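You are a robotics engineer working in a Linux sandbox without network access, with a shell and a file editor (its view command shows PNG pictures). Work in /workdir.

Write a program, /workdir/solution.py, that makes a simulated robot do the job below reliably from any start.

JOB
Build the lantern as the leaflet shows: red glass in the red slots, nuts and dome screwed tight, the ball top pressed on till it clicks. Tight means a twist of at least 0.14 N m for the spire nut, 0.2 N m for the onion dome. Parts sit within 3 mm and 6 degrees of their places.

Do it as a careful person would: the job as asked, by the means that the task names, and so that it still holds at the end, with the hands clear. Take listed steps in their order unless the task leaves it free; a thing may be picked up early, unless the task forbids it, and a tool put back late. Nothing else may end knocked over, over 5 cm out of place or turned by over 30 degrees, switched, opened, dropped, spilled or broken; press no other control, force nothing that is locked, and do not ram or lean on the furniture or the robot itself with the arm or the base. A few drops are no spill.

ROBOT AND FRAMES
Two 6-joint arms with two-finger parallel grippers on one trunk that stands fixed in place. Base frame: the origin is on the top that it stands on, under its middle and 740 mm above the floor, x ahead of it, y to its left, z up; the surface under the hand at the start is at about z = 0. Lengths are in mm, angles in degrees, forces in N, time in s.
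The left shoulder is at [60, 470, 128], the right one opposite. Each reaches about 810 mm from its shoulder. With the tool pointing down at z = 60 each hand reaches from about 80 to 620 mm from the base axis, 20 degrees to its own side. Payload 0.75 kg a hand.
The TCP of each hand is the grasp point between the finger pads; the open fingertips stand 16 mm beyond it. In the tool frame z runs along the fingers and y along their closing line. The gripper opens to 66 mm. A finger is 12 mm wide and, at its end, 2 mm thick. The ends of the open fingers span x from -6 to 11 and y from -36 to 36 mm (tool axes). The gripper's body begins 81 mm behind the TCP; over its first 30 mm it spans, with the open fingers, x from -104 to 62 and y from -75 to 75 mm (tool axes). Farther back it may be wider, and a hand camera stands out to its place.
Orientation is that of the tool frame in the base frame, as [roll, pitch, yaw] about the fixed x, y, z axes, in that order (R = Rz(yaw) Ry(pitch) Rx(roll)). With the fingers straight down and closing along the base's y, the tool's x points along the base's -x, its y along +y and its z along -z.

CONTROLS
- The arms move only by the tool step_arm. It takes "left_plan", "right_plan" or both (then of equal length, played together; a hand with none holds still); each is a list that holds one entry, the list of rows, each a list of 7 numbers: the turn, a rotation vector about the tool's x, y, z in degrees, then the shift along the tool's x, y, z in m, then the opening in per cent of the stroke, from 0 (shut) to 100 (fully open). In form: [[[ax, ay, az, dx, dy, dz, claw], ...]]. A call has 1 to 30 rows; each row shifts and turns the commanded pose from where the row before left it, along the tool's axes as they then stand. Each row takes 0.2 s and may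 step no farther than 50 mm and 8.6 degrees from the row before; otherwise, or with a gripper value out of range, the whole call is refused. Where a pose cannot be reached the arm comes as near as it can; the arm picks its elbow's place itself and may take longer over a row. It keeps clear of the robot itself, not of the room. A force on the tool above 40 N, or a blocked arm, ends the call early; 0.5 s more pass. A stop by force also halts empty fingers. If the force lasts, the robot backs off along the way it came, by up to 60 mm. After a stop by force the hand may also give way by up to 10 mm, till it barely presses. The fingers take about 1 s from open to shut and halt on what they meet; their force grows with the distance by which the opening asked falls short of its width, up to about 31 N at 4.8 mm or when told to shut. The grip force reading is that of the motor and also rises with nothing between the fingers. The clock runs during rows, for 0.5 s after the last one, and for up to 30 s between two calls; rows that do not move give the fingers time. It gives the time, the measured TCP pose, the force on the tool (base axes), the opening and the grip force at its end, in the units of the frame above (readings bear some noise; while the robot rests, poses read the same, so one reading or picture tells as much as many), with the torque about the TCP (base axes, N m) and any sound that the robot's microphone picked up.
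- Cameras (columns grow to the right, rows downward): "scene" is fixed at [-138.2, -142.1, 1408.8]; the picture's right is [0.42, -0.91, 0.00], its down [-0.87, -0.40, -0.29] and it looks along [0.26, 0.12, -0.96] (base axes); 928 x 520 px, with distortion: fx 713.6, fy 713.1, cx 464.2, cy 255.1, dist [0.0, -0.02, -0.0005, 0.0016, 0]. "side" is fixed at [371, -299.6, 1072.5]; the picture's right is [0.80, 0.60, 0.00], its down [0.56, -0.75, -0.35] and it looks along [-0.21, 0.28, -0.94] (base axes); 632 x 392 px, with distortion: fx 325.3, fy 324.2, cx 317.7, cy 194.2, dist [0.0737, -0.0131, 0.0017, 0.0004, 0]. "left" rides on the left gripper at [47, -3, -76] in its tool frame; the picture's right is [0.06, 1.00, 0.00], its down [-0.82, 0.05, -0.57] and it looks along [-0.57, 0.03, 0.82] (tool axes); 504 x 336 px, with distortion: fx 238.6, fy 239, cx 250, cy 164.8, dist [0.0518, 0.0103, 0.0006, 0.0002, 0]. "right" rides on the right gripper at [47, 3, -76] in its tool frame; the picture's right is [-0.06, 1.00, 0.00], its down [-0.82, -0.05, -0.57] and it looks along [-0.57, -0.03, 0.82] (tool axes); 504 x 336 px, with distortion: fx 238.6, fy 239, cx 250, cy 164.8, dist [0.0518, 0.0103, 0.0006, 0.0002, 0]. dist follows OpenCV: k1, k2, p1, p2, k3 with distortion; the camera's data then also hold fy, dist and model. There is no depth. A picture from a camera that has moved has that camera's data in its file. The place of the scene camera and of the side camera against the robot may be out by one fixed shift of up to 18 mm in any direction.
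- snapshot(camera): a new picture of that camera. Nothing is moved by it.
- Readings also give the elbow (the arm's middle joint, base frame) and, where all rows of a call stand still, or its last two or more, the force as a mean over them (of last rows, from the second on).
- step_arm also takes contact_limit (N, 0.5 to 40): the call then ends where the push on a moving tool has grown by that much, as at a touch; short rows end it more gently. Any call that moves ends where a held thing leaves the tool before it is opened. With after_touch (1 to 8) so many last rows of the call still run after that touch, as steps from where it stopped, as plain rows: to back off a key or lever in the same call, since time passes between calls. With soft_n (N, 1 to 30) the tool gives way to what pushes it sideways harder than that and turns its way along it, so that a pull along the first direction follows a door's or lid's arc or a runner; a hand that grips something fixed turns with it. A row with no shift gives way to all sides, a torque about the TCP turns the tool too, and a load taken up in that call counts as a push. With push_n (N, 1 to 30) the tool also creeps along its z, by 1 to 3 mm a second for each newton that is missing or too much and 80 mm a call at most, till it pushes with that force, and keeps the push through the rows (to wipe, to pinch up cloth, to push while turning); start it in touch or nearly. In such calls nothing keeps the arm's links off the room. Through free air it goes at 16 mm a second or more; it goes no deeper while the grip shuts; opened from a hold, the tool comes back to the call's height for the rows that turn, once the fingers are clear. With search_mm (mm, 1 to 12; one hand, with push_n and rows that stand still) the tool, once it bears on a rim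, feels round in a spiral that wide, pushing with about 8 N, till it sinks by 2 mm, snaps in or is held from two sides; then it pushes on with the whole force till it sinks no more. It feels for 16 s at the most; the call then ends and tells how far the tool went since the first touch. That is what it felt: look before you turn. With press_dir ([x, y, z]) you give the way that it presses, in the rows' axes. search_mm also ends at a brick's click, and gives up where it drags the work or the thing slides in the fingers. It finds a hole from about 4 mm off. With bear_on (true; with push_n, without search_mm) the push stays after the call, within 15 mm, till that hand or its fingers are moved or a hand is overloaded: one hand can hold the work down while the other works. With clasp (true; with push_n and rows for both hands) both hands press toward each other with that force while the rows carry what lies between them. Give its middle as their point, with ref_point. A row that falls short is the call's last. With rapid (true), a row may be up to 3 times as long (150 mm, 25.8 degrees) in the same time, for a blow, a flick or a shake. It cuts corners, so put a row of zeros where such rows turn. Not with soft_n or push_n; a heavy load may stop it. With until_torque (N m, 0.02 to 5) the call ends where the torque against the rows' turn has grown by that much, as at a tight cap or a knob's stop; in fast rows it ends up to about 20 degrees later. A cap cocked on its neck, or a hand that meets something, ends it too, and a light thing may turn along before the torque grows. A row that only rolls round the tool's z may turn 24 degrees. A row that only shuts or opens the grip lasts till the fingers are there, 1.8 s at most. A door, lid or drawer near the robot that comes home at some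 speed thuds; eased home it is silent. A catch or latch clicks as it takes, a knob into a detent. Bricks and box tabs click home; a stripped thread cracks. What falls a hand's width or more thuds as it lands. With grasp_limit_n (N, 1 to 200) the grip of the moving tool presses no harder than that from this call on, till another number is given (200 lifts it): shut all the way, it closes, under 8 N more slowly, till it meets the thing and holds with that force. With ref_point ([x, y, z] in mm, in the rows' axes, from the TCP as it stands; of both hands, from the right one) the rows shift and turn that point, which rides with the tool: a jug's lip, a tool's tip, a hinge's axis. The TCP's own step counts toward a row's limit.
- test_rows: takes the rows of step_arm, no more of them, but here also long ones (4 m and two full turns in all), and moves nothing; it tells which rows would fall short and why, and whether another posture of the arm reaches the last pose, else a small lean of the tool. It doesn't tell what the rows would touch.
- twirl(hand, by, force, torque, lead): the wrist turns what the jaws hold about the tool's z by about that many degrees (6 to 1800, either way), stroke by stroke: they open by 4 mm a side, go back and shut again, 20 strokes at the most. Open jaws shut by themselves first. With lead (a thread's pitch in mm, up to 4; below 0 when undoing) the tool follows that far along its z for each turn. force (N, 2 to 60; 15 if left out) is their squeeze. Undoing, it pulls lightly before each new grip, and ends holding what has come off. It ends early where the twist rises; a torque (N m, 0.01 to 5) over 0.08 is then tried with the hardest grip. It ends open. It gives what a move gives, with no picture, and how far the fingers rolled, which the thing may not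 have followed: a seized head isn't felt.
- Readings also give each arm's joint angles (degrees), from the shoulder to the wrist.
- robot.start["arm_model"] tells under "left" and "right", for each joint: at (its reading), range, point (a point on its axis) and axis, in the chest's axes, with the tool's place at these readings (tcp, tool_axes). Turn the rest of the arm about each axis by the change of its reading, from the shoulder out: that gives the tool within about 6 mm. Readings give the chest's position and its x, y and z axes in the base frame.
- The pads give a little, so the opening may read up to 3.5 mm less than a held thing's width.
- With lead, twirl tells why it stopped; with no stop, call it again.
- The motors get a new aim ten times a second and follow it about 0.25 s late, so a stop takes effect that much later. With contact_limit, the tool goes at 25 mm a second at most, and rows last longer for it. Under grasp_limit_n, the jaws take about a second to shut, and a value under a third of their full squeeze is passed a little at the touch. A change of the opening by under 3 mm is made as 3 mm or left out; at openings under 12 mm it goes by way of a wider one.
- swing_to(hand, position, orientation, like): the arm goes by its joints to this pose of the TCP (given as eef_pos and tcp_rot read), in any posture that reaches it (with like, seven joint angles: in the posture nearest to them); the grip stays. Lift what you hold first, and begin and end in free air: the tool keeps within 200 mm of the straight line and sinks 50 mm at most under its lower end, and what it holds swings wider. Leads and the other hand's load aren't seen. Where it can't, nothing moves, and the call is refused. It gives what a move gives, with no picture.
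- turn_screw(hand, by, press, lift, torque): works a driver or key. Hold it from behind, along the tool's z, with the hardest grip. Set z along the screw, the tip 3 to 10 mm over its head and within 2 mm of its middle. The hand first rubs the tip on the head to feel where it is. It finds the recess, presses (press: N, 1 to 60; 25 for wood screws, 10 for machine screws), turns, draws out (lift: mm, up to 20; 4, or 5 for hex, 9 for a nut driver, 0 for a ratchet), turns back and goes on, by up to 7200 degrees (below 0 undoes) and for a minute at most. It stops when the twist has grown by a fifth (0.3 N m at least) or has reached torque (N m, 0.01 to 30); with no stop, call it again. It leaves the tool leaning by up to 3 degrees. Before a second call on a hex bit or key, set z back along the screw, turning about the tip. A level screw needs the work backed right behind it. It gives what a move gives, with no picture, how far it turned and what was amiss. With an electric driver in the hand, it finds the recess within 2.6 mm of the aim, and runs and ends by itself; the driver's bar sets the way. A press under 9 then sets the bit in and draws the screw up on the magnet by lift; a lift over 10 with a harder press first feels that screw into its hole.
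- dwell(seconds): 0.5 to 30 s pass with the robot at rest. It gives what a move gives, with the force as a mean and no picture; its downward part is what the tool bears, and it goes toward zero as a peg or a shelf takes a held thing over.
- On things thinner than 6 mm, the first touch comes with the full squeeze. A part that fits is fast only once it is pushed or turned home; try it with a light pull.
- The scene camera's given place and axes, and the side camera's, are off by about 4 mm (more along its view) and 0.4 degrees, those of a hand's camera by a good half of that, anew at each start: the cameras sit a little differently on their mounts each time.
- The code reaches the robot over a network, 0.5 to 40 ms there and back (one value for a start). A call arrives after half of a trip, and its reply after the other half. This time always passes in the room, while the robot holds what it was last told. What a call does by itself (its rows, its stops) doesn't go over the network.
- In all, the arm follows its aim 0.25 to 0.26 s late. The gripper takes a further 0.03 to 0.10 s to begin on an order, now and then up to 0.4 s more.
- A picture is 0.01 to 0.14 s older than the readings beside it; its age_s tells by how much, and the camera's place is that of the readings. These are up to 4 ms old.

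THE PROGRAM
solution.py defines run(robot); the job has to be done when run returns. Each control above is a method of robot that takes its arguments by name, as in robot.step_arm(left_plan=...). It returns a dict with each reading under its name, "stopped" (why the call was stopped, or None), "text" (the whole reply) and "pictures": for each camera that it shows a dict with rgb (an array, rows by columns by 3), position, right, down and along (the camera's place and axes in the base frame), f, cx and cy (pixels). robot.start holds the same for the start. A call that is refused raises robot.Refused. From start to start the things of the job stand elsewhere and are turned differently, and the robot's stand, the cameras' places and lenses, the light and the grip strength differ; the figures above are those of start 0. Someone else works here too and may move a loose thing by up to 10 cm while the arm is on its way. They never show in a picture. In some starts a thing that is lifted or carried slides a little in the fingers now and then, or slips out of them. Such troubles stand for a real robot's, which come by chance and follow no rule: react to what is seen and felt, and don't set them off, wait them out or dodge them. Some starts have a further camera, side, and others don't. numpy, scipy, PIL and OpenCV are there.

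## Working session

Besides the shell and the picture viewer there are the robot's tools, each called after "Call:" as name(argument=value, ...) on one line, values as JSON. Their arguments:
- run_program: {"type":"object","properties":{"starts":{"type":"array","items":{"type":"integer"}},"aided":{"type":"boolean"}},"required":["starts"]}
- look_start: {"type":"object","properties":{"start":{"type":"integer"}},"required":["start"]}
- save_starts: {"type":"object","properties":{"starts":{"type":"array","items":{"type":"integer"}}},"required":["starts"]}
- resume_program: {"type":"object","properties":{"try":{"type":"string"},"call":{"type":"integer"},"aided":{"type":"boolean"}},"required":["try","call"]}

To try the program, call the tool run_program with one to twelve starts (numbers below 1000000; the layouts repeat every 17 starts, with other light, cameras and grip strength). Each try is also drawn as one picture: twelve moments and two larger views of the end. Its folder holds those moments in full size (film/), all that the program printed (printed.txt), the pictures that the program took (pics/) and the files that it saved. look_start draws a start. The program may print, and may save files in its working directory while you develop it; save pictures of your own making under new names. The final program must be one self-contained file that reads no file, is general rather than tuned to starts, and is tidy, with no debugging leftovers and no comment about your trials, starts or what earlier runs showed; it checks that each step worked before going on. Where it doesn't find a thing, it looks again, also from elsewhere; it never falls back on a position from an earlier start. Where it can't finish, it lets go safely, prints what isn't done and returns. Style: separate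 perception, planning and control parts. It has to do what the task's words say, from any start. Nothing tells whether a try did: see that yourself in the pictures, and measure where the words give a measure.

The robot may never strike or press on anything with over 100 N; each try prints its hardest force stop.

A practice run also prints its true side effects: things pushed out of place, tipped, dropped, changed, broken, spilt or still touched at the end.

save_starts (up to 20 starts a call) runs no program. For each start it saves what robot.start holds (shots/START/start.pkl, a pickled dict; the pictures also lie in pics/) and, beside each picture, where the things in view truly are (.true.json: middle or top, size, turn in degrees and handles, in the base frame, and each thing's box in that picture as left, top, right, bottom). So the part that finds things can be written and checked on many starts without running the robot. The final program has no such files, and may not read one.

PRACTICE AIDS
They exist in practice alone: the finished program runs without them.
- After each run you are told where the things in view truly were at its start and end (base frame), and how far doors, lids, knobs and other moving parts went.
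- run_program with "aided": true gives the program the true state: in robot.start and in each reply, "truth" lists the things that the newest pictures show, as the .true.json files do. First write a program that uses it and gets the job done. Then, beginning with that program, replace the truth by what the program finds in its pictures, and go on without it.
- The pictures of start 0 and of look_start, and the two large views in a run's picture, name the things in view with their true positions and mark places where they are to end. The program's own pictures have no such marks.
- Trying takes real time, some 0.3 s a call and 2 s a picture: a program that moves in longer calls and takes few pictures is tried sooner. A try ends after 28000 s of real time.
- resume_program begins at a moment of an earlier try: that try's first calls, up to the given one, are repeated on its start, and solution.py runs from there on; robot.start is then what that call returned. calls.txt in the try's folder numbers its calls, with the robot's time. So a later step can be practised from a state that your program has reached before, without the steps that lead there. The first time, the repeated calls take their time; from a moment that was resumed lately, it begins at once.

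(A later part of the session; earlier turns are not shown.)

View /workdir/runs/028_start44/film.png

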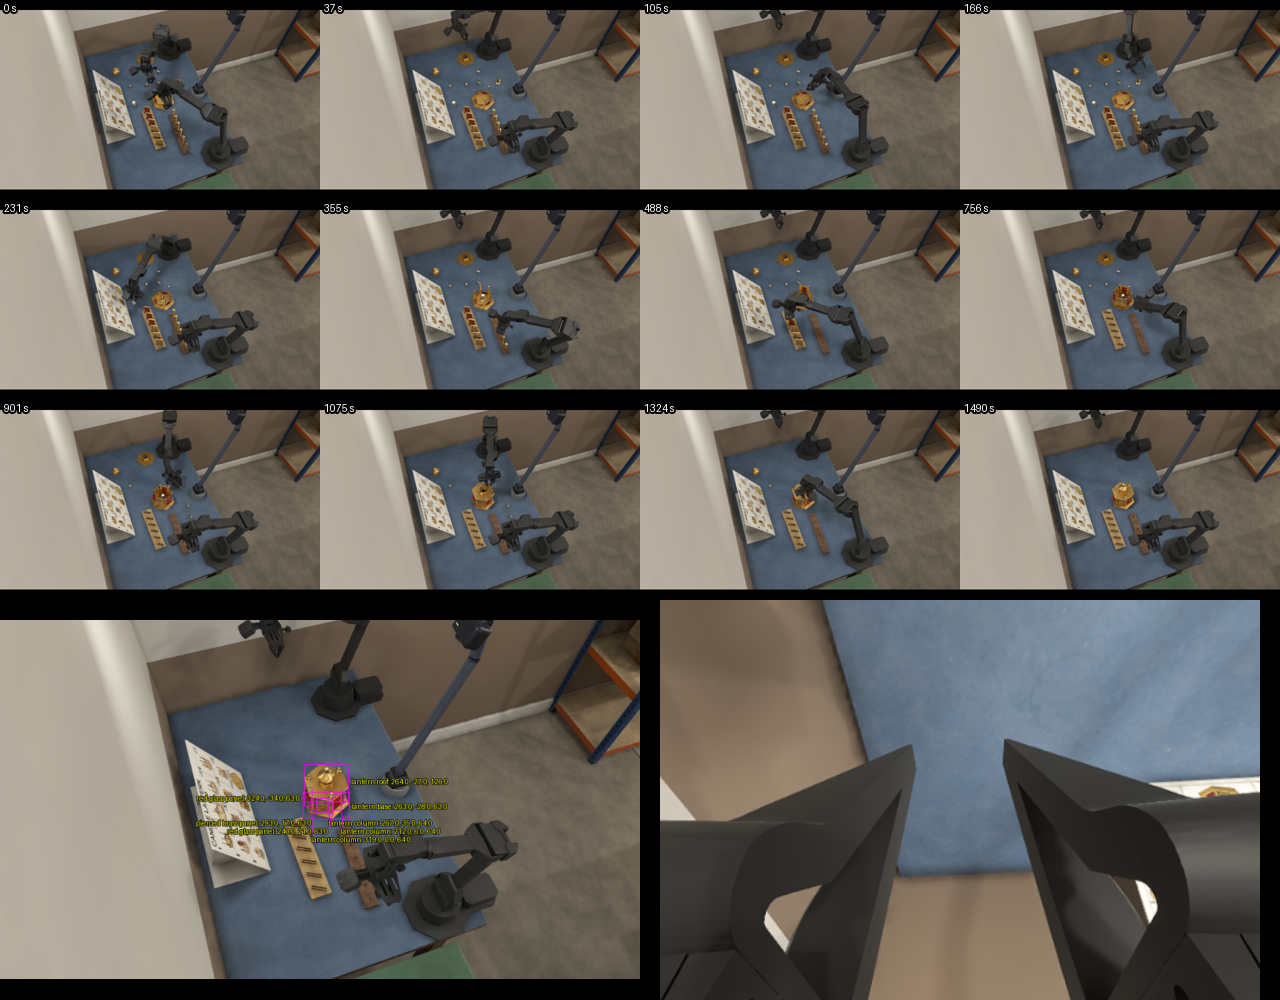

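View /workdir/runs/028_start45/film.png

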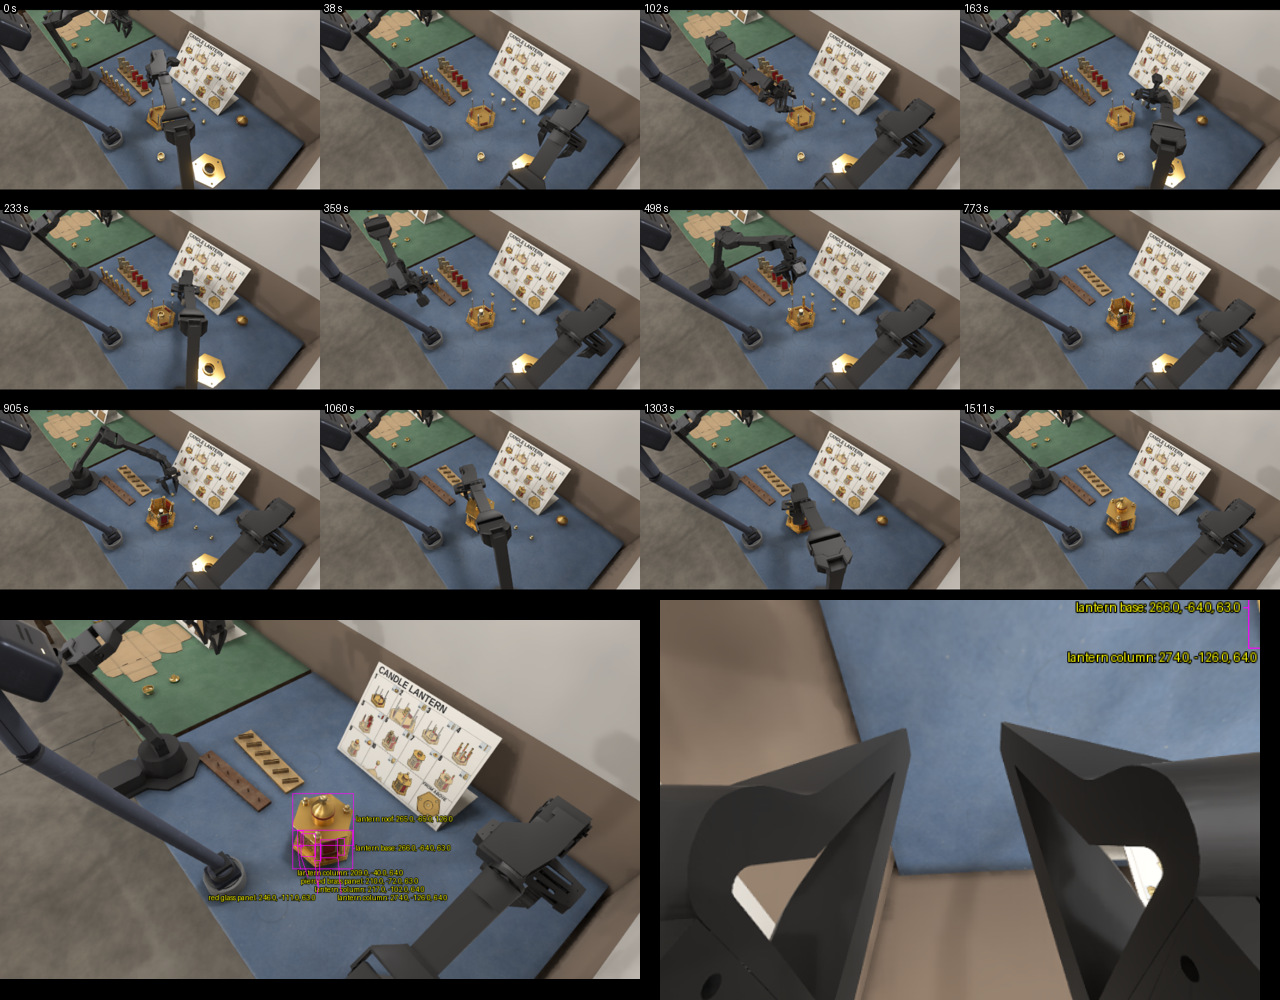

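```bash
cd /workdir; ls runs/028_start44; ls runs/028_start44/pics | wc -l; ls runs/028_start44/film; head -30 runs/028_start44/calls.txt; cat src/i_handling.py
```

```text
calls.txt
film
film.png
pics
printed.txt
solution.py
450
00_0s.png
01_37s.png
02_105s.png
03_166s.png
04_231s.png
05_355s.png
06_488s.png
07_756s.png
08_901s.png
09_1075s.png
10_1324s.png
11_1490s.png
1 0.8 s swing_to
2 1.5 s swing_to
3 7.2 s step_arm
4 10.1 s step_arm
5 10.1 s snapshot
6 11.8 s step_arm
7 11.8 s snapshot
8 13.2 s step_arm
9 13.2 s snapshot
10 15.5 s step_arm
11 15.5 s snapshot
12 17.1 s step_arm
13 17.1 s snapshot
14 18.8 s step_arm
15 18.8 s snapshot
16 20.8 s step_arm
17 20.8 s snapshot
18 25.1 s step_arm
19 25.1 s snapshot
20 28.3 s step_arm
21 31.6 s step_arm
22 31.6 s snapshot
23 33.4 s step_arm
24 33.4 s snapshot
25 34.7 s step_arm
26 34.8 s snapshot
27 37.1 s step_arm
28 37.1 s snapshot
29 38.6 s step_arm
30 38.7 s snapshot

# ======================================================================================
# Skills: handling
# ======================================================================================

class Missing(Failure):
    """A thing is not where it was believed to be."""

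    def __init__(self, thing, where):
        super().__init__(f"the {thing.kind.name} is not {where}")
        self.thing = thing


class Handler:
    """Takes parts and fits them, checking each stage."""

    def __init__(self, lookout):
        self.lookout, self.world = lookout, lookout.world
        self.watcher, self.watched_from, self.stuck = None, [], []

    def arm_of(self, hand):
        return next(arm for arm in self.lookout.arms if arm.hand is hand)

    def observe_host(self, view, host, without=()):
        """Measures the rack or the lantern that a part stands on or is to go on; tells how well it matches."""
        root = root_of(host)
        if root is None:
            return 0.0
        moves = [level_spread(self.world.pose(root), shift, yaw, 0, 0) for shift, yaw in ((0.15, 0.08), (3, 3))]
        tops = [t for t in self.world.present(without) if t.kind in (ROOF, DOME) and root in lineage(t)]
        for top in tops:
            self.world.loosen(top, (0.1, 0.1, 0, 0, 0, 0.05))
        match = max(self.lookout.observe(view, thing, *moves, mover=root) for thing in [root, *tops])
        if root.kind is BASE and match < 0.35 and any(self.world.shows(view, t) for t in [root, *tops]):
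            raise Missing(root, "where it was")
        return match

    def observe_loose(self, view, part):
        """Measures a part that is about to be taken; tells how well its host matches."""
        match, T = self.observe_host(view, part.parent), self.world.pose(part)
        spreads = [level_spread(T, 0.7, 0.1 if isinstance(part.parent, Thing) else 1.0, 0.1, 0.3)]
        if not isinstance(part.parent, Thing):
            spreads.append(level_spread(T, 5, 5, 3, 3) if part.parent else level_spread(T, 5, 12, 0.1, 0.3))
        if not self.lookout.observe(view, part, *spreads):
            raise Missing(part, "where it was")
        return match

    @staticmethod
    def grip_spread(part, sigmas):
        """The covariance of a held part that may shift and turn about the grip, with sigmas in the tool's axes.

        The pads leave a flat part less freedom than a round one, and the roof can turn between them.
        """
        freedom = {PANEL: (1, 1, 1, 0.3, 0.6, 1), ROOF: (1, 1, 1, 1, 1, 6)}.get(part.kind, 1)
        about = adjoint(pose((0, 0, part.grip.height), part.rest[:3, :3].T))
        return about @ np.diag(np.square(np.multiply(sigmas, freedom))) @ about.T

    def attach(self, part, hand):
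        """Notes a part as held: the fingers have centred it and lined it up."""
        T = self.world.relative(part, hand)
        grip_point, z, y = carry(T, (0, 0, part.grip.height)), unit(T[:3, 2] * (1, 0, 1)), np.array([0, 1.0, 0])
        lined_up = pose(grip_point * (1, 0, 1), np.array([np.cross(y, z), y, z]).T)
        yaw = heading(T[:3, 0] @ lined_up[:3, :3])
        T = lined_up @ planar(0, 0, yaw - wrap(yaw, 90) * (part.kind is PANEL), -part.grip.height)
        self.world.put(part, hand, T, np.zeros(6))
        self.world.loosen(part, self.grip_spread(part, (0.7, 0.3, 0.7, 0.5, 1.0, 0.3)))

    @staticmethod
    def holds(arm, grip):
        return arm.opening == 0 and max(grip.width - 4, 0.3) < arm.hand.width < grip.width + min(3, 0.25 * grip.width)

    def check_width(self, arm, part):
        if not self.holds(arm, part.grip):
            raise Missing(part, f"in the {arm.side} hand")

    def take(self, arm, part, move):
        """Takes a part from where it rests, or from the other hand."""
        way = part.place.way(self.world) if part.place else [-35 * DOWN]
        pad = carry(inverse(move.hold), (0, 0, move.grip.height))
        arm.sounds = ""
        arm.hand.failed_grasps.append(self.world.pose(part) @ move.hold)
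        arm.travel(lifted(self.world.pose(part) @ move.hold, HOVER), move.grip.opening)
        self.observe_loose(arm.view(), part)
        arm.settle(self.world.pose(part) @ move.hold, pad, (18, 8))
        host_match = self.observe_loose(arm.view(), part)
        if not arm.settle(self.world.pose(part) @ move.hold, pad, (4, 0.5), (1.0, 1.2, 2.0)):
            raise Failure(f"the {arm.side} hand doesn't get down to the {part.kind.name}")
        if carry(self.world.pose(part), (0, 0, move.grip.height))[2] < 4:
            arm.lower(lifted(self.world.pose(part) @ move.hold, -3), pad)
        arm.grip(0)
        trace("gripped", part.kind.name, arm.hand.width, arm.reply[arm.side + "_grip_force"], arm.reply[arm.side + "_force"])
        if not self.holds(arm, move.grip):
            raise Missing(part, f"between the {arm.side} fingers")
        arm.hand.failed_grasps.pop()
        giver, source, old_grip, part.grip = part.parent, part.place, part.grip, move.grip
        self.attach(part, arm.hand)
        if isinstance(giver, Hand):
            self.withdraw(self.arm_of(giver), old_grip)
            self.lookout.use(arm)
        else:
            arm.shift(way)
        trace("lifted", arm.hand.width, self.world.pose(part)[:3, 3])
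        self.check_width(arm, part)
        if isinstance(giver, Thing) and giver.kind in (COLUMN_RACK, PANEL_RACK):
            self.check_rack_stays(arm, part, source, host_match)

    def check_rack_stays(self, arm, part, source, match):
        """Puts a part back if its rack, which matched this well, has come up with it."""
        view, rack = arm.view(), source.host
        fit = self.world.fit(view, rack, level_spread(self.world.pose(rack), 2, 1.5, 0, 0))
        trace("rack after lift", match, fit and fit.match, fit and fit.count)
        if fit and fit.count > 80 and fit.match < 0.6 * match and self.stuck.count(part) < 3:
            self.stuck.append(part)
            arm.shift([(source.pose(self.world) - self.world.pose(part))[:3, 3]], 30)
            self.world.put(part, rack, source.rest, (1, 0.5, 0.5, 2.5, 0.5, 0.2))
            part.place = source
            raise Failure(f"the {rack.kind.name} has come up with the {part.kind.name}")

    def drag(self, arm, part, move):
        """Drags a fallen part along under the fingertips, and looks where it has got to."""
        arm.travel(lifted(self.world.pose(part) @ move.hold, HOVER), move.opening)
        self.observe_loose(arm.view(), part)
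        arm.settle(self.world.pose(part) @ move.hold, np.array([0, 0, FINGERTIP]), (18, 8, 4, 1.5))
        arm.push(4, move.shift)
        arm.rise(HOVER)
        self.world.put(part, None, move.seat, np.zeros(6))
        self.lookout.find([self.world.lose(part)])

    def offer(self, arm, part, move):
        """Holds a part upright in the air, for the other hand to take."""
        arm.travel(move.seat @ move.hold)
        self.check_width(arm, part)
        self.lookout.observe(arm.view(), part, *self.slides(part))
        trace("offered", self.world.pose(part)[:3, 3], self.world.pose(part)[:3, 2], arm.hand.q)
        part.place = move.place

    @staticmethod
    def withdraw(arm, grip):
        arm.release(grip)
        arm.shift([-HOVER * arm.tool[:3, 2]])

    def slides(self, part):
        """The covariances of a small and of a big slide of a held part."""
        return [self.grip_spread(part, (0.4, 0.05, 0.7, 0.1, 1.2, 0.08)), self.grip_spread(part, (2.5, 0.1, 4, 0.3, 6, 0.4))]

    def check_held(self, arm, part, host):
        """Measures how a part sits in the fingers, and the host that it is to go on."""
        self.check_width(arm, part)
        slides = self.slides(part)[:2 if host else 1]
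        if self.watcher:
            view, afresh = self.watcher.view(), self.grip_spread(part, (0.4, 0.4, 0.4, 0.8, 0.8, 0))
            self.observe_host(view, host)
            if self.lookout.observe(view, part, *[slide + afresh for slide in slides]):
                slides = []
        view = arm.view()
        self.observe_host(view, host)
        self.lookout.observe(view, part, *slides)
        trace("held", arm.hand.width, self.world.x[part.index])

    def watch(self, arm, place):
        """Has the other arm watch a part's entry, from a new side and across the way that the part can swing."""
        point, swing = carry(place.pose(self.world), (0, 0, place.entry + 8)), unit(np.cross(arm.tool[:3, 1], DOWN))
        unlike = [point + swing - DOWN, point - swing - DOWN, *self.watched_from]
        self.watcher = self.lookout.post_watcher(arm, point, place.entry + 25, unlike)
        if self.watcher:
            self.watched_from.append(self.world.pose(self.watcher.hand.camera)[:3, 3])
        trace("watcher", self.watcher and self.watched_from[-1] - point, swing)

    def tool_for(self, arm, part, move, shift=(0, 0, 0)):
        """The tool pose that puts a held part on its seat, and the part's foot in the tool frame."""
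        held = self.world.relative(part, arm.hand)
        return pose(shift) @ self.world.pose(move.place.host) @ move.seat @ inverse(held), held[:3, 3]

    def height_over(self, part, move):
        return (self.world.pose(part) - self.world.pose(move.place.host) @ move.seat)[2, 3]

    def align(self, arm, part, move, shift=(0, 0, 0)):
        """Holds a part just over the height where it starts to enter its place."""
        entry = move.place.entry
        arm.settle(*self.tool_for(arm, part, move, shift), [entry + 12])
        self.check_held(arm, part, move.place.host)
        arm.settle(*self.tool_for(arm, part, move, shift), (entry + 8.5, entry + 5.5, entry + 3),
                   (0.6, 2.5, 0.4 if part.kind is ROOF else 1.5))

    def sink(self, arm, part, move, height, shift=(0, 0, 0), speed=20.0):
        """Commands a held part down to a height over its seat and tells which it has reached."""
        T, foot = self.tool_for(arm, part, move, shift)
        arm.lower(lifted(T, height), foot, speed)
        self.check_width(arm, part)
        trace("sink", height, "reached", self.height_over(part, move), arm.error(lifted(T, height), foot), arm.reply[arm.side + "_force"])
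        return self.height_over(part, move)

    def bring(self, arm, part, move):
        """Carries a held part to its place and stops over it."""
        way = move.place.way(self.world)
        arm.travel(self.tool_for(arm, part, move, way[-1])[0], still=0)
        if len(way) > 1:
            arm.settle(*self.tool_for(arm, part, move, way[1]), (8, 4))
            self.check_held(arm, part, move.place.host)
            arm.settle(*self.tool_for(arm, part, move, way[1]), [2])

    def enter(self, arm, part, move, shift):
        """Lowers a held part onto its place; tells whether it went in rather than coming down on a rim."""
        entry, stop = move.place.entry, move.place.stop
        self.align(arm, part, move, shift)
        inside = max(entry - 4, 0.55 * entry + 0.45 * stop)
        height = self.sink(arm, part, move, entry - 6, shift)
        if inside < height < (entry - 1.5 if part.kind.is_long else np.inf):
            height = self.sink(arm, part, move, entry - 10, shift)
        return height < inside

    def slide_home(self, arm, part, move):
        """Lowers a guided part to its stop, rocking it where it binds; tells whether it got there.

        Long parts fit loosely and settle the last bit by their weight.
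        """
        stop, slack = move.place.stop, 0.4 * min(move.place.entry, 40) if part.kind.is_long else 1.5
        heights = np.arange(move.place.entry - 26, 4, -18)
        for radius in (1.5, 3.0):
            heights = heights[heights < self.height_over(part, move)]
            T, _ = self.tool_for(arm, part, move)
            if not len(heights) or arm.settle(T, np.zeros(3), heights):
                self.sink(arm, part, move, stop - (2 if part.kind.is_long else 4))
            if self.height_over(part, move) < stop + slack:
                return True
            middle = arm.command
            arm.play([pose(polar(radius, 60 * k)) @ middle for k in range(7)] + [middle])
            trace("rocked", radius, self.height_over(part, move))
        self.check_held(arm, part, move.place.host)
        return self.height_over(part, move) < stop + slack + 1

    def insert(self, arm, part, move):
        """Puts a held part into its place and keeps hold of it; where it doesn't go in, it is lifted and aimed anew."""
        place, self.watcher, self.watched_from = move.place, None, []
        self.bring(arm, part, move)
        if place.host is None:
            self.align(arm, part, move)
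            self.sink(arm, part, move, -2)
            return
        foot_unseen = abs(self.world.relative(part, arm.hand)[0, 3]) > 36
        for k, radius in enumerate((0, 0, 1.2, 1.2, 0, 1.8, 1.8, 2.4, 2.4)):
            if k % 3 == 1 or (k == 0 and foot_unseen):
                self.watch(arm, place)
            across = (-1) ** k * place.pose(self.world)[:3, 1] if part.kind is PANEL else polar(1, 137.5 * k)
            if self.enter(arm, part, move, radius * across) and self.slide_home(arm, part, move):
                return
            arm.rise(place.entry + 14 - self.height_over(part, move))
        raise Failure(f"the {part.kind.name} doesn't go into its place")

    def note_placed(self, part, move):
        place, rest = move.place, move.place.rest
        if is_upright(rest):
            rest = planar(*rest[:2, 3], heading(move.seat[:, 0]), rest[2, 3] + place.stop)
        self.world.put(part, place.host, rest, (1, 1, 1.5, 0.7, 0.7, 0.5) if place.host else level_spread(rest, 2.5, 8))
        part.place = place

    def let_go(self, arm, part):
        arm.release(part.grip)
        arm.rise(HOVER)

    def set_down(self, arm, part):
        """Rests a held part on a free spot of the table and lets go of it."""
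        T = plan_set_down(self.world, part, arm.hand)
        arm.travel(lifted(T, HOVER))
        arm.settle(T, np.zeros(3), (18, 8, 3, 0))
        self.world.put(part, None, self.world.pose(part), (2, 2, 2, 2, 2, 2))
        self.let_go(arm, part)

    def check_placed(self, arm, part):
        view = arm.view()
        self.observe_host(view, part.parent, [part])
        if not self.lookout.observe(view, part):
            raise Missing(part, "where it was put")
        trace("placed", part.kind.name, self.world.x[part.index])
```

```bash
cd /workdir; cat src/h_lookout.py
```

```text
# ======================================================================================
# Skills: looking
# ======================================================================================

SCAN = [(70, 370, 270, 15, 0), (68, 320, 300, -10, 0), (62, 255, 265, -20, 0), (10, 220, 265, -15, 0),
        (12, 330, 300, -8, 0), (12, 370, 270, 20, 0), (42, 380, 270, 10, 0), (60, 365, 255, 10, 150)]
LEAST_MATCH, LEAST_LIKENESS = 0.26, 1.08


class Lookout:
    """Finds things with the hand cameras and keeps the world up to date."""

    def __init__(self, robot):
        self.world = World(robot.start)
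        self.arms = [Arm(robot, self.world, side) for side in ("left", "right")]
        for arm in self.arms:
            arm.resync()

    def park(self, arm):
        if np.abs(arm.hand.q - PARKED).max() > 12:
            arm.travel(arm.kinematics.forward(PARKED), still=0)

    def use(self, arm):
        """Gets the other arm out of this one's way, unless that holds something."""
        for other in self.arms:
            if other is not arm and not self.world.children(other.hand):
                self.park(other)
        return arm

    def observe(self, view, thing, *spreads, mover=None):
        """Fits a thing to a view and tells how well it matches, or 0; where it does, the world is updated.

        The spreads are covariances of moves that it, or the mover that it stands on, may have made; the likelier ones first.
        """
        best, merit, moved = None, -np.inf, None
        lever = adjoint(self.world.relative(mover or thing, thing))
        for spread in spreads or [np.zeros((6, 6))]:
            fit = self.world.fit(view, thing, lever @ spread @ lever.T)
            if fit and fit.cost < 30 and fit.match - 0.004 * fit.cost > merit + 0.05 + 2 / fit.count:
                best, merit, moved = fit, fit.match - 0.004 * fit.cost, spread
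        trace_fit(self.world, view, thing, best, [s is moved for s in spreads])
        if best is None or best.match < LEAST_MATCH:
            return 0.0
        self.world.loosen(mover or thing, moved)
        self.world.absorb(view, thing, best)
        return best.match

    @staticmethod
    def go(arm, T):
        """Brings an empty hand to a pose; tells whether it got there."""
        try:
            arm.travel(T, FULL_OPENING)
        except Failure as failure:
            print(f"Trouble: {failure}.")
            return False
        return True

    def look_from(self, arm, T):
        """A list with the view from a tool pose, or an empty one where the arm doesn't get there."""
        return [arm.view()] if T is not None and self.go(arm, T) else []

    def scan(self, swing=0.0):
        """Pictures of the whole table from high above."""
        views = []
        for arm in self.arms:
            if self.world.children(arm.hand):
                continue
            self.use(arm)
            foot, inward = arm.kinematics.shoulder * (1, 1, 0), -np.sign(arm.kinematics.shoulder[1])
            for direction, radius, height, tilt, roll in SCAN:
                direction, roll = inward * (direction + swing), inward * (roll + swing)
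                views += self.look_from(arm, pose(foot + polar(radius, direction, height)) @ pointing(direction, tilt, roll))
        return views

    def eyes(self, views):
        return [self.world.pose(view.hand.camera, view)[:3, 3] for view in views]

    def close_views(self, point, distance, slants, without=(), radius=12.0):
        """Pictures from several sides of what is within a radius of a point."""
        views = []
        nearest = sorted(self.arms, key=lambda a: np.linalg.norm(a.kinematics.shoulder - point) + 80 * self.is_parked(a))
        arm = self.use(next(a for a in nearest if not self.world.children(a.hand)))
        space = Space(self.world, arm.hand, FULL_OPENING)
        for slant in slants:
            options = (viewpoint(space, point, distance * k, slant, self.eyes(views), without, radius=radius)
                       for k in (1, 1.3, 1.7, 2.2))
            views += self.look_from(arm, next((T for T in options if T is not None), None))
        return views

    def post_watcher(self, holder, point, sweep, unlike):
        """Brings the other arm to where it sees a point under the holder from the side; returns it, or None."""
        arm = next(arm for arm in self.arms if arm is not holder)
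        space = Space(self.world, arm.hand, FULL_OPENING, sweep=sweep)
        for distance in (175, 215, 270, 340):
            T = viewpoint(space, point, distance, 52, unlike, self.world.children(holder.hand))
            if T is not None and self.go(arm, T):
                return arm
        return None

    @staticmethod
    def is_parked(arm):
        return np.abs(arm.hand.q - PARKED).max() < 12

    def find_base(self, base, views):
        """Finds the base in single views, as the arms' errors are not known yet."""
        candidates = [(score, view, T) for view in views
                      for score, T in Survey(self.world, [view], TABLE_AREA, 5).candidates(BASE, BASE.shape, 2)]
        rough, fits = np.diag([5, 5, 8, 2, 2, 3]) ** 2, []
        for score, view, T in sorted(candidates, key=lambda c: -c[0])[:12]:
            self.world.put(base, None, T, np.zeros(6))
            fit = locate(view.picture, BASE.shape, self.world.relative(base, view.hand.camera, view), rough,
                         self.world.in_view(view, [base]))
            trace("base candidate", score, T[:2, 3], fit and fit.match, fit and fit.count)
            if fit and fit.match > LEAST_MATCH:
                fits.append((fit.match * min(fit.count, 500) ** 0.3, view, T, fit))
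        base.lost = True
        if fits:
            _, view, T, fit = max(fits, key=lambda f: f[0])
            self.world.put(base, None, T, level_spread(T, 25, 5, lean=0.05))
            self.world.absorb(view, base, fit)
        return not base.lost

    def find_surroundings(self, leaflet, views):
        """Notes the leaflet and the walls, which the arms have to keep clear of."""
        leaflet.lost = True
        score, T = Survey(self.world, views, TABLE_AREA, 5).candidates(LEAFLET, LEAFLET.shape)[0]
        trace("leaflet", score, T[:2, 3], heading(T[:, 0]))
        if score > 0.3:
            self.world.put(leaflet, None, T, np.zeros(6))

    def calibrate(self, arm, base):
        """Learns a hand's errors from pictures of the base at many angles."""
        self.use(arm)
        views, way = [], 1 if arm.hand.q[5] < 0 else -1
        for roll, distance, slant in ((0, 260, 15), (-55, 220, 35), (-110, 230, 10), (-160, 220, 30),
                                      (-30, 200, 45), (50, 230, 5), (110, 210, 40), (160, 230, 15)):
            centre = carry(self.world.pose(base), (0, 0, 45))
            space = Space(self.world, arm.hand, FULL_OPENING)
            T = viewpoint(space, centre, distance, slant, self.eyes(views), [base], way * roll)
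            views += [view for view in self.look_from(arm, T) if self.observe(view, base)]
        return views

    def find_first(self, base, leaflet):
        """Finds the base and calibrates both hands on it; returns the views from above and those of the base."""
        for swing in (0, 8, -8):
            base.lost = True
            views = self.scan(swing)
            if self.find_base(base, views):
                self.find_surroundings(leaflet, views)
                close = [self.calibrate(arm, base) for arm in self.arms[::-1]]
                if min(map(len, close)) >= 4:
                    close = sum(close, [])
                    self.resolve_sixth_turn(base, close[::3])
                    self.find_surroundings(leaflet, views + close)
                    return views, close
        raise DeadEnd("can't make out the base")

    def resolve_sixth_turn(self, thing, views):
        gain = sixth_turn_gain(self.world, views, thing)
        trace("sixth turn gain", thing.kind.name, gain)
        if gain > 0:
            T = self.world.pose(thing) @ turn(2, 60)
            self.world.put(thing, None, T, level_spread(T, 2, 1, lean=0.05))
            for view in views:
                self.observe(view, thing)

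    def settle_on(self, thing, T, views):
        """Puts a found thing into the world and fits it to the views that show it best; without a match it stays lost."""
        big, shape = is_big(thing.kind.shape), self.world.assembly(thing)
        known = thing.rest[:2, 3].any() and self.world.children(thing)
        if known:
            change = heading(T[:, 0]) - heading(thing.rest[:, 0])
            T = T @ turn(2, wrap(change, 60 if thing.kind is BASE else 180) - change)
        self.world.put(thing, None, T, level_spread(T, 4 if big else 2, 2 if big else 10))
        shown = [view for view in views if overlap(self.world, view, shape, T, [thing, *self.world.children(thing)])]
        shown.sort(key=lambda view: np.linalg.norm(self.world.relative(thing, view.hand.camera, view)[:3, 3]))
        seen = [view for view in shown[:4] if self.observe(view, thing)]
        thing.lost = not seen
        if seen and thing.kind.period == 120 and not known:
            self.resolve_sixth_turn(thing, seen)

    def discover_big(self, things, views, area):
        """Finds lost big things, the plainest first, so that no two are taken for one."""
        things = list(things)
        while things:
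            survey = Survey(self.world, views, area, 4)
            score, T, thing = max(((*survey.candidates(t.kind, t.kind.shape)[0], t) for t in things), key=lambda c: c[0])
            trace("big", thing.kind.name, score, T[:2, 3])
            if score > 0.55:
                self.settle_on(thing, T, views)
            things.remove(thing)

    def identify(self, point, things, views):
        """Which of some lost small things the views show near a point, if any; it is put into the world."""
        options, survey = [], Survey(self.world, views, (point[:2] - 85, point[:2] + 85), 1.0)
        for kind in {SOCKET, CANDLE, NUT, DOME, BALL, *(thing.kind for thing in things)}:
            for _, T in survey.candidates(kind, kind.shape, around=point):
                if any((overlap(self.world, view, kind.shape, T) or 0) > 0.5 for view in views):
                    options.append((*likeness(self.world, views, kind, T), kind))
        trace("identify", point, [(k.name, round(s, 2), round(T[2, 2])) for s, T, k in sorted(options, key=lambda o: -o[0])[:3]])
        score, T, kind = max(options, key=lambda option: option[0], default=(0, None, None))
        thing = next((thing for thing in things if thing.kind is kind), None)
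        if thing and score > LEAST_LIKENESS:
            self.world.put(thing, None, T, level_spread(T, 1, 4))
            for view in views:
                self.observe(view, thing)
            return thing
        return None

    def discover_small(self, things, views, area):
        """Looks closely at the patches that may be lost small things; returns those at which none was found."""
        patches, empty = [patch for patch in Survey(self.world, views, area, 2.5).patches() if patch[0] > 0.25], []
        trace("patches", [(round(float(s), 2), *p[:2].round()) for s, p in patches])
        while patches and any(thing.lost for thing in things):
            here = min(self.arms, key=self.is_parked).tool[:3, 3]
            patches.sort(key=lambda patch: np.linalg.norm(patch[1] - here) if patch[0] > 0.8 else 2000 / patch[0])
            _, point = patches.pop(0)
            close = self.close_views(point, 165, (20, 42))
            if not close or not self.identify(point, [thing for thing in things if thing.lost], close):
                empty.append(point)
        return empty

    def discover_long(self, thing, views, area):
        """Looks closely at what may be a lost long part, however it lies or leans."""
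        world, kind, last_seen = self.world, thing.kind, thing.rest
        nearby = on_the_table(world, last_seen[:2, 3] + [(-110,), (110,)])
        guesses = Hunt(world, views, kind, nearby).candidates()[:1] + Hunt(world, views, kind, area).candidates()[:2]
        for score, T in guesses:
            trace("hunt", kind.name, score, carry(T, kind.shape.centre), T[:3, 2])
            if score < 0.04 * np.prod(np.sort(kind.shape.high - kind.shape.low)[1:]):
                continue
            middle = carry(T, kind.shape.centre)
            close = self.close_views(middle, 200, (5, 35, 35), radius=45)
            for score, T in Hunt(world, close, kind, (middle[:2] - 70, middle[:2] + 70)).candidates()[:1]:
                world.put(thing, None, T, (1.5, 1.5, 1.5, 2, 2, 3 * (kind is PANEL)))
                match = np.median([self.observe(view, thing) for view in close])
                shares = [overlap(world, view, kind.shape, world.pose(thing), [thing]) for view in close]
                trace_hunt(world, thing, score, match, shares)
                if match > 0.37 and min((share for share in shares if share is not None), default=1) > 0.45:
                    flat = laid_flat(kind, world.pose(thing))
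                    if flat is not None:
                        world.put(thing, None, flat, level_spread(flat, 1, 1))
                    return
                world.lose(thing)
                thing.rest = last_seen

    def lost(self):
        return [thing for thing in self.world.things if thing.lost and thing.kind is not LEAFLET]

    def review(self, views):
        """Checks the things on the table in new views; one that isn't where they should show it is lost."""
        for thing in self.world.present():
            if thing.parent is not None or thing.kind is LEAFLET:
                continue
            T = self.world.pose(thing)
            if is_big(thing.kind.shape):
                moves = [level_spread(T, shift, yaw, 0, 0) for shift, yaw in ((0.3, 0.2), (5, 3))]
                shown = itertools.islice((view for view in views if self.world.shows(view, thing)), 4)
                signs = [self.observe(view, thing, *moves) > 0 for view in shown]
            else:
                shares = [overlap(self.world, view, thing.kind.shape, T, [thing]) for view in views]
                signs = [share > 0.3 for share in shares if share is not None]
            trace("review", thing.kind.name, signs)
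            if len(signs) > 1 and not any(signs) and thing.kind is not BASE:
                self.world.lose(thing)

    def discover(self, views, area=TABLE_AREA):
        """Finds what it can of the lost things in some views; returns spots that are worth another look."""
        area = on_the_table(self.world, area)
        self.review(views)
        self.discover_big([thing for thing in self.lost() if is_big(thing.kind.shape)], views, area)
        for thing in self.lost():
            if thing.kind.is_long:
                self.discover_long(thing, views, area)
        small = [thing for thing in self.lost() if not is_big(thing.kind.shape) and not thing.kind.is_long]
        return self.discover_small(small, views, area) if small else []

    def look_round(self, point):
        views = self.close_views(point * (1, 1, 0), 300, (10, 25, 25), radius=70)
        self.discover(views, (point[:2] - 300, point[:2] + 300))

    def find(self, places=()):
        """Finds all lost things: round the places where they were last seen, else anywhere on the table."""
        last_seen, others = list(places), []
        for swing in (8, -8, 0):
            for point in (last_seen + others)[:3]:
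                if self.lost():
                    self.look_round(point)
            if not self.lost():
                return
            others = self.discover(self.scan(swing))
        if self.lost():
            raise DeadEnd("can't find: " + ", ".join(thing.kind.name for thing in self.lost()))

    def views_of(self, shape, T, without=()):
        return self.close_views(carry(T, shape.centre), 150 + shape.radius, (20, 35), without, min(shape.radius, 40))

    def confirm(self, thing, views=None):
        """Whether pictures from nearby, these or new ones, show a thing where it is believed to be."""
        T = self.world.pose(thing)
        views = self.views_of(thing.kind.shape, T, [thing, *self.world.children(thing)]) if views is None else views
        return np.mean([self.observe(view, thing, level_spread(T, 1, 1)) for view in views] or 0) > 0.45
```

```bash
cd /workdir; cat src/b_parts.py src/g_control.py
```

```text
# ======================================================================================
# The kit and the gripper
# ======================================================================================

PLATE_TOP, SLOT_TOP, COLUMN_TOP, ROOF_TOP = 16.0, 26.0, 112.0, 116.0
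LONG_ROD, SHORT_ROD = 125.6, 91.4
DRUM_TOP, DOME_SEAT, NECK_TOP = 20.4, 23.0, 29.4
SHOULDER, SPIKE_TOP = 47.8, 55.6
ROD_CIRCLE = 62.25
SLOT_CIRCLE = ROD_CIRCLE * np.cos(30 * RAD)
RACK_TOP, RACK_PITCH, PEG = 12.0, 50.0, 20.0
FULL_OPENING, FINGERTIP, PAD_MIDDLE = 66.0, 16.0, 3.0
OVER_SHORT_PARTS, OVER_LONG_PARTS = 62.0, 115.0


class Grip:
    """A way to take a part.

    height: where the pads cross its axis. width: its width there. beyond: how far the fingertips go past that point.
    yaws: the turns about its axis at which it can be taken. play: how much wider the fingers open for it.
    centred: whether it has to lie on the tool's axis, to be screwed, rather than in the middle of the pads.
    aside: how far beside its axis a flat part is taken.
    """

    def __init__(self, height, width, beyond, yaws=range(0, 360, 15), play=22.0, centred=False, aside=0.0):
        self.height, self.width, self.beyond, self.yaws, self.centred, self.aside = height, width, beyond, yaws, centred, aside
        self.opening, self.release = min(width + play, FULL_OPENING), min(width + 12, FULL_OPENING)

    def pose(self, yaw=0.0, tilt=0.0):
        """The tool in the frame of the part; it tilts about the fingers' closing line."""
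        middle = 0 if self.centred and tilt == 0 else PAD_MIDDLE
        return (planar(0, 0, yaw, self.height) @ pose((self.aside, 0, 0)) @ turn(1, 180 - tilt)
                @ pose((-middle, 0, self.beyond - FINGERTIP)))


class Kind:
    """A kind of thing.

    period: the turn about its axis after which it looks the same; 0 for a round thing.
    lying: the height of its axis when it lies on its side.
    spare_grips: grips at its top for where the usual one has no room.
    low_grips: for a long part, the grips that leave its top free for the other hand.
    """

    def __init__(self, name, solids, period=0, grip=None, lying=None, spare_grips=(), low_grips=()):
        self.name, self.shape, self.period, self.grip, self.lying = name, Shape(solids), period, grip, lying
        self.spare_grips, self.low_grips, self.is_long = spare_grips, low_grips, bool(low_grips)


def rod_place(k, z=0.0):
    """The place of a rod on the base; the even ones are long."""
    return turn(2, 60 * k) @ pose((ROD_CIRCLE, 0, z))


def slot_place(k):
    return turn(2, 60 * k + 30) @ planar(SLOT_CIRCLE, 0, 90, PLATE_TOP)


def rack_place(k, yaw=0.0):
    return planar(RACK_PITCH * (k - 2.5), 0, yaw, RACK_TOP)


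def slot_walls(T, gap):
    return [box((-20, 20), (side * gap, side * 4), (0, SLOT_TOP - PLATE_TOP), 0.6).moved(T) for side in (-1, 1)]


def base_solids():
    solids = [hexagon(85.6, (0, 8.5)), hexagon(80, (8.5, PLATE_TOP)),
              Lathe([(0, 16), (4.3, 16), (4.3, 21), (0, 21)], weight=0.2)]
    for k in range(6):
        top = SHORT_ROD if k % 2 else LONG_ROD
        solids.append(Lathe([(0, 16), (2.65, 16), (2.65, top - 0.7), (2, top), (0, top)]).moved(rod_place(k)))
        solids += slot_walls(slot_place(k), 2.4)
    return solids


def column_solid():
    half = [(3.1, 10), (3.1, 1.5), (4.4, 0), (8, 0), (8, 7.5), (6.2, 11.5), (6.2, 37.5), (8, 45)]
    return Lathe(half + [(r, COLUMN_TOP - PLATE_TOP - z) for r, z in half[::-1]])


def roof_solids():
    holes = [Lathe([(3.51, 3.99), (3.51, 4), (3.5, 4), (3.5, 0)]).moved(rod_place(k)) for k in (0, 2, 4)]
    return [hexagon(80.2, (0, 4)), Lathe([(0, 4), (27.8, 4), (27.8, DRUM_TOP), (0, DRUM_TOP)]),
            Lathe([(25.3, DRUM_TOP), (25.3, NECK_TOP), (0, NECK_TOP)], weight=0),
            Lathe([(23.11, NECK_TOP - 0.01), (23.11, NECK_TOP), (23.1, NECK_TOP), (23.1, 0)])] + holes


BASE = Kind("base", base_solids(), 120)
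LEAFLET = Kind("leaflet", [Block([(x, y, z) for x, z in ((-85, 0), (85, 0), (70, 270)) for y in (-210, 210)]),
                           box((-85, 110), (-212, 212), (0, 4))], 360)
COLUMN_RACK = Kind("column rack", [box((-150, 150), (-24.8, 24.8), (0, RACK_TOP))]
                   + [Lathe([(0, 0), (2.4, 0), (2.4, PEG), (0, PEG)], weight=0).moved(rack_place(k)) for k in range(6)], 180)
PANEL_RACK = Kind("panel rack", [box((-150, 150), (-35, 35), (0, RACK_TOP))]
                  + [wall for k in range(6) for wall in slot_walls(rack_place(k, 60), 2.9)], 180)
SOCKET = Kind("socket", [Lathe([(0, 0), (18, 0), (18, 2.8), (15.4, 7.6), (15.4, 27.5), (12.4, 27.5), (12.4, 12)])],
              grip=Grip(23, 30.6, 6))
CANDLE = Kind("candle", [Lathe([(0, 0), (10.9, 0), (10.9, 48), (0, 48)])], grip=Grip(39, 22, 7), lying=10.9)
COLUMN = Kind("column", [column_solid()], grip=Grip(91, 16, 7), lying=8, spare_grips=[Grip(91, 16, 7, play=10)],
              low_grips=[Grip(height, 12.6, 6, play=play) for play in (20, 10) for height in (30, 19)])
PANEL = Kind("panel", [Block([(side * x, y, z) for side in (-1, 1) for y in (-1.2, 1.2)
                              for x, z in ((20.3, 0), (22.3, 2), (22.3, 92), (20.3, 94))])], 180, Grip(83, 2.4, 9, (0, 180)), 1.2,
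             spare_grips=[Grip(83, 2.4, 9, (0, 180), 14, aside=aside) for aside in (0, -11, 11, -17, 17)],
             low_grips=[Grip(40, 2.4, -8, (0, 180))] + [Grip(height, 44.6, 5, (90, 270), play)
                                                        for play in (18, 8) for height in (44, 28, 12)])
ROOF = Kind("roof", roof_solids(), 120, Grip(13, 56.4, 7))
NUT = Kind("nut", [Lathe([(0, 0), (9.5, 0), (9.5, 12), (4.3, 15.6), (5.8, 17.6), (6.55, 20.4), (5.7, 23.3), (0.5, 27),
                          (0, 27)])], grip=Grip(8, 19, 5, centred=True), lying=9.5)
DOME = Kind("dome", [Lathe([(0, 0), (29.3, 0), (29.3, 8.6), (29.9, 14), (28.7, 20.1), (25.1, 27), (17.3, 34), (10.1, 40.8),
                            (7, SHOULDER), (2.1, SHOULDER), (2.1, SPIKE_TOP), (0, SPIKE_TOP)])],
            grip=Grip(12, 59, 8, centred=True))
BALL = Kind("ball", [Lathe([(0, 0), (6.8, 0)] + [(10 * np.cos(a * RAD), 12 + 10 * np.sin(a * RAD))
                                                 for a in range(-45, 91, 15)])], grip=Grip(12, 20, 7))


BLADE = np.array([(x, y, FINGERTIP) for x in (-2, 8) for y in (0, 2)] + [(x, y, -50) for x in (-23, 20) for y in (3, 36)])


def finger_solids(side):
    """One finger with the gripper shut, in the tool frame."""
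    return [Block(BLADE * (1, side, 1)), box((-23, 32), (2 * side, 30 * side), (-81, -52), 0)]


FINGERS = {side: Shape(finger_solids(side)) for side in (-1, 1)}
HAND_BODY = Shape([box((-25, 35), (-75, 75), (-111, -81)), box((30, 63), (-22, 22), (-111, -70)),
                   box((-109, -25), (-23, 23), (-130, -94)), box((-40, 45), (-38, 38), (-220, -104))])
POLE = Shape([Lathe([(0, 0), (56, 0), (56, 50), (45, 70), (45, 600), (0, 600)])])
ARM_FOOT = Shape([Lathe([(0, 0), (108, 0), (108, 22), (70, 24), (70, 170), (0, 170)])])

# ======================================================================================
# Control
# ======================================================================================

class Failure(Exception):
    """A step didn't work."""


class DeadEnd(Exception):
    """A step can't work, however often it is tried."""


class NoRoute(DeadEnd):
    """The planner knows no way to bring a part to a place."""


class Arm:
    """Moves one hand to true poses, by way of the estimate of its errors."""

    ROW_SHIFT, ROW_TURN = 42.0, 8.0
    TRIM_GAIN, TRIM_LIMIT = np.array([0.7, 0.7, 0.5, 0.3, 0.3, 0.6]), np.array([8, 8, 10, 1.5, 1.5, 2])
    DROOP, FRICTION = np.array([0, 0.3, 0.34, 0, 0.08, 0]), np.array([0.11, 0.55, 0.42, 0.24, 0.2, 0.14])

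    def __init__(self, robot, world, side):
        self.robot, self.world, self.side = robot, world, side
        self.hand = world.hands[side]
        self.kinematics = self.hand.kinematics
        self.opening, self.sounds = FULL_OPENING, ""
        self.command, self.reply = self.hand.reading, robot.start
        self.goal, self.sense, self.trim = self.hand.q, np.zeros(6), np.zeros(6)

    @property
    def tool(self):
        return self.world.pose(self.hand)

    @property
    def twist(self):
        """The torque against a clockwise turn of the upright tool."""
        return self.reply[self.side + "_wrist_torque"][2]

    @property
    def lag(self):
        """How far the tool is above where it was sent."""
        return self.hand.reading[2, 3] - self.kinematics.forward(self.goal)[2, 3]

    def note(self, reply):
        self.reply = reply
        self.sounds += str(reply.get("heard", ""))
        for hand in self.world.hands.values():
            hand.read(reply)
        return reply

    def resync(self):
        """Makes the pose that the arm is at its commanded one."""
        self.command, self.goal = self.hand.reading, self.hand.q
        angles = Rotation.from_matrix(self.command[:3, :3]).as_euler("xyz", degrees=True)
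        try:
            self.note(self.robot.swing_to(hand=self.side, position=self.command[:3, 3].tolist(), orientation=angles.tolist()))
        except self.robot.Refused as refusal:
            print(f"The {self.side} arm can't be reset here: {refusal}")

    def aim(self, T):
        """The joints, as the motors read them, that put the tool truly at T."""
        q = self.kinematics.joints(T)
        if q is None:
            raise Failure(f"a pose is out of the {self.side} arm's reach")
        return q - self.world.joint_errors(self.hand, q)

    def send(self, poses, **options):
        """Commands one pose a row; tells whether the arm got to the last. Rows are rounded as the robot rounds them."""
        for first in range(0, len(poses), 30):
            rows = []
            for T in poses[first:first + 30]:
                twist = to_twist(inverse(self.command) @ T)
                shift, rotation = twist[:3].round(1), twist[3:].round(2)
                self.command = self.command @ from_twist(np.r_[shift, rotation])
                rows.append([*rotation.tolist(), *(shift / 1000).tolist(), 100 * self.opening / FULL_OPENING])
            reply = self.note(self.robot.step_arm(**{self.side + "_plan": [rows]}, **options))
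            if reply["stopped"] or "out of reach" in reply["text"]:
                print(f"The {self.side} arm stopped: {reply['stopped'] or 'out of reach'}")
                self.resync()
                return False
        return True

    def play(self, commands, **options):
        """Runs through commanded poses, in as many rows as it takes."""
        poses = [self.command]
        for command in commands:
            twist = to_twist(inverse(poses[-1]) @ command)
            count = 1 + int(max(np.linalg.norm(twist[:3]) / 49, np.linalg.norm(twist[3:]) / 8.5))
            poses += [poses[-1] @ from_twist(twist * k / count) for k in range(1, count + 1)]
        return self.send(poses[1:], **options)

    def led(self, way):
        """Commanded poses for a list of joints; each joint is led by as much as weight and friction hold it back."""
        commands = []
        for q in way:
            self.sense = np.clip(self.sense + (q - self.goal) / 0.15, -1, 1)
            self.goal = q
            lead = self.sense * self.FRICTION - self.DROOP
            load = self.kinematics.sag(q)[0]
            lead[1] += 0.55 * abs(load) * self.sense[1] - 1.35 * load
            commands.append(self.kinematics.forward(np.clip(q + lead, JOINT_LOW - 3, JOINT_HIGH + 3)))
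        return commands

    def relax(self):
        """Starts the next move from where the arm is, so that it no longer presses on anything."""
        self.goal, self.trim = self.hand.q, np.zeros(6)

    def follow(self, path, still=0):
        """Goes along straight lines between sets of true joints."""
        way = [self.hand.q]
        for q in path[1:]:
            start, goal = way[-1], self.aim(self.kinematics.forward(q))
            poses = [self.kinematics.forward(start + share * (goal - start)) for share in np.linspace(0, 1, 9)]
            steps = np.array([to_twist(inverse(a) @ b) for a, b in zip(poses, poses[1:])])
            count = 1 + int(8 * max(np.linalg.norm(steps[:, :3], axis=1).max() / self.ROW_SHIFT,
                                    np.linalg.norm(steps[:, 3:], axis=1).max() / self.ROW_TURN))
            way += [start + (goal - start) * k / count for k in range(1, count + 1)]
        if len(way) > 1:
            way.insert(-1, 0.25 * way[-2] + 0.75 * way[-1])
            self.relax()
            commands = self.led(way[1:])
            if not self.play(commands + commands[-1:] * still):
                raise Failure(f"the {self.side} arm was stopped on its way")

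    def travel(self, T, opening=None, still=1):
        """Goes to a pose on a way that is clear of everything."""
        wide = max(self.opening, opening or 0)
        space = Space(self.world, self.hand, self.hand.width if self.world.children(self.hand) else wide)
        goal = space.joints(T)
        path = None if goal is None else space.path(self.kinematics.joints(self.tool, np.inf), goal)
        if path is None:
            raise Failure(f"the {self.side} arm has no clear way")
        self.opening = opening or self.opening
        if effort(path[0], goal) > 0.5:
            self.world.change_posture(self.hand)
        self.follow(path, still)

    def shift(self, shifts, speed=60.0):
        """Goes straight through poses that are shifted from the present one, as far as the arm reaches."""
        start, space, points = self.tool, Space(self.world, self.hand, self.hand.width), [np.zeros(3)]
        for shift in shifts:
            points += list(np.linspace(points[-1], shift, 2 + int(np.linalg.norm(shift - points[-1]) / speed / 0.2))[1:])
        poses = list(itertools.takewhile(lambda T: space.joints(T) is not None, (pose(p) @ start for p in points[1:])))
        self.relax()
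        return not poses or self.play(self.led([self.aim(T) for T in poses]))

    def rise(self, height):
        return self.shift([-height * DOWN])

    def error(self, T, point):
        """How far a point that rides on the tool, and the tool's turn, are from where the pose T has them."""
        tool = self.tool
        return np.r_[carry(tool, point) - carry(T, point), to_twist(pose(rotation=tool[:3, :3] @ T[:3, :3].T))[3:]]

    def lower(self, T, point, speed=30.0, **options):
        """Goes straight to T, trimmed about a point on the tool by what earlier moves fell short of."""
        centre, start = carry(T, point), self.kinematics.forward(self.goal)
        goal = self.kinematics.forward(self.aim(pose(centre) @ from_twist(self.trim) @ pose(-centre) @ T))
        twist = to_twist(inverse(start) @ goal)
        count = 1 + int(np.linalg.norm(twist[:3]) / speed / 0.2)
        way = [self.kinematics.joints(start @ from_twist(twist * k / count), np.inf) for k in range(1, count + 1)]
        return self.play(self.led(way), **options)

    def settle(self, T, point, heights, tolerance=(np.inf, np.inf, np.inf)):
        """Comes down over T through these heights, trimming away the error of the point at each.

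        It goes on in a few small steps till the errors sideways, in height and in yaw are within the tolerance.
        Tells whether the way down was free.
        """
        for k, height in enumerate([*heights, *(heights[-1] - 0.4 * np.arange(1, 5))]):
            lag = self.lag
            if not self.lower(lifted(T, height), point):
                raise Failure(f"the {self.side} arm was stopped on its way down")
            error = self.error(lifted(T, max(height, heights[-1])), point)
            trace("settle", height, error, self.trim)
            if error[2] > 8 and self.lag > lag + 2.5:
                return False
            if k >= len(heights) - 1 and np.all(np.abs([np.hypot(*error[:2]), error[2], error[5]]) < tolerance):
                break
            self.trim = np.clip(self.trim - error * self.TRIM_GAIN, -self.TRIM_LIMIT, self.TRIM_LIMIT)
        return True

    def grip(self, opening):
        self.opening = opening
        self.play([self.command] * (1 if opening else 2))

    def release(self, grip):
        """Stops pressing and opens just enough to be clear of a part."""
        self.relax()
        self.opening = min(max(grip.release, 0 if self.opening else self.hand.width + 8), FULL_OPENING)
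        self.play(self.led([self.goal] * 3))

    def push(self, force, shift=None):
        """Pushes straight down for two seconds, and then along a level shift if one is given."""
        shifts = [np.zeros(3)] * 10 + ([] if shift is None else list(np.outer(np.linspace(0.05, 1, 20), shift)))
        if self.send([pose(s) @ self.command for s in shifts], push_n=force, press_dir=(DOWN @ self.tool[:3, :3]).tolist()):
            self.resync()

    def roll(self, angle):
        """Turns the wrist's last joint to this angle."""
        change = angle - self.kinematics.joints(self.command, np.inf)[5]
        self.goal = np.r_[self.goal[:5], angle]
        steps = np.linspace(0, change, 2 + int(abs(change) / 23.5))[1:]
        if not self.send([self.command @ turn(2, step) for step in steps]):
            raise Failure(f"the {self.side} wrist was stopped")

    def view(self):
        return View(self.world.hands.values(), self.hand, self.robot.snapshot(camera=self.side)["pictures"][self.side])
```

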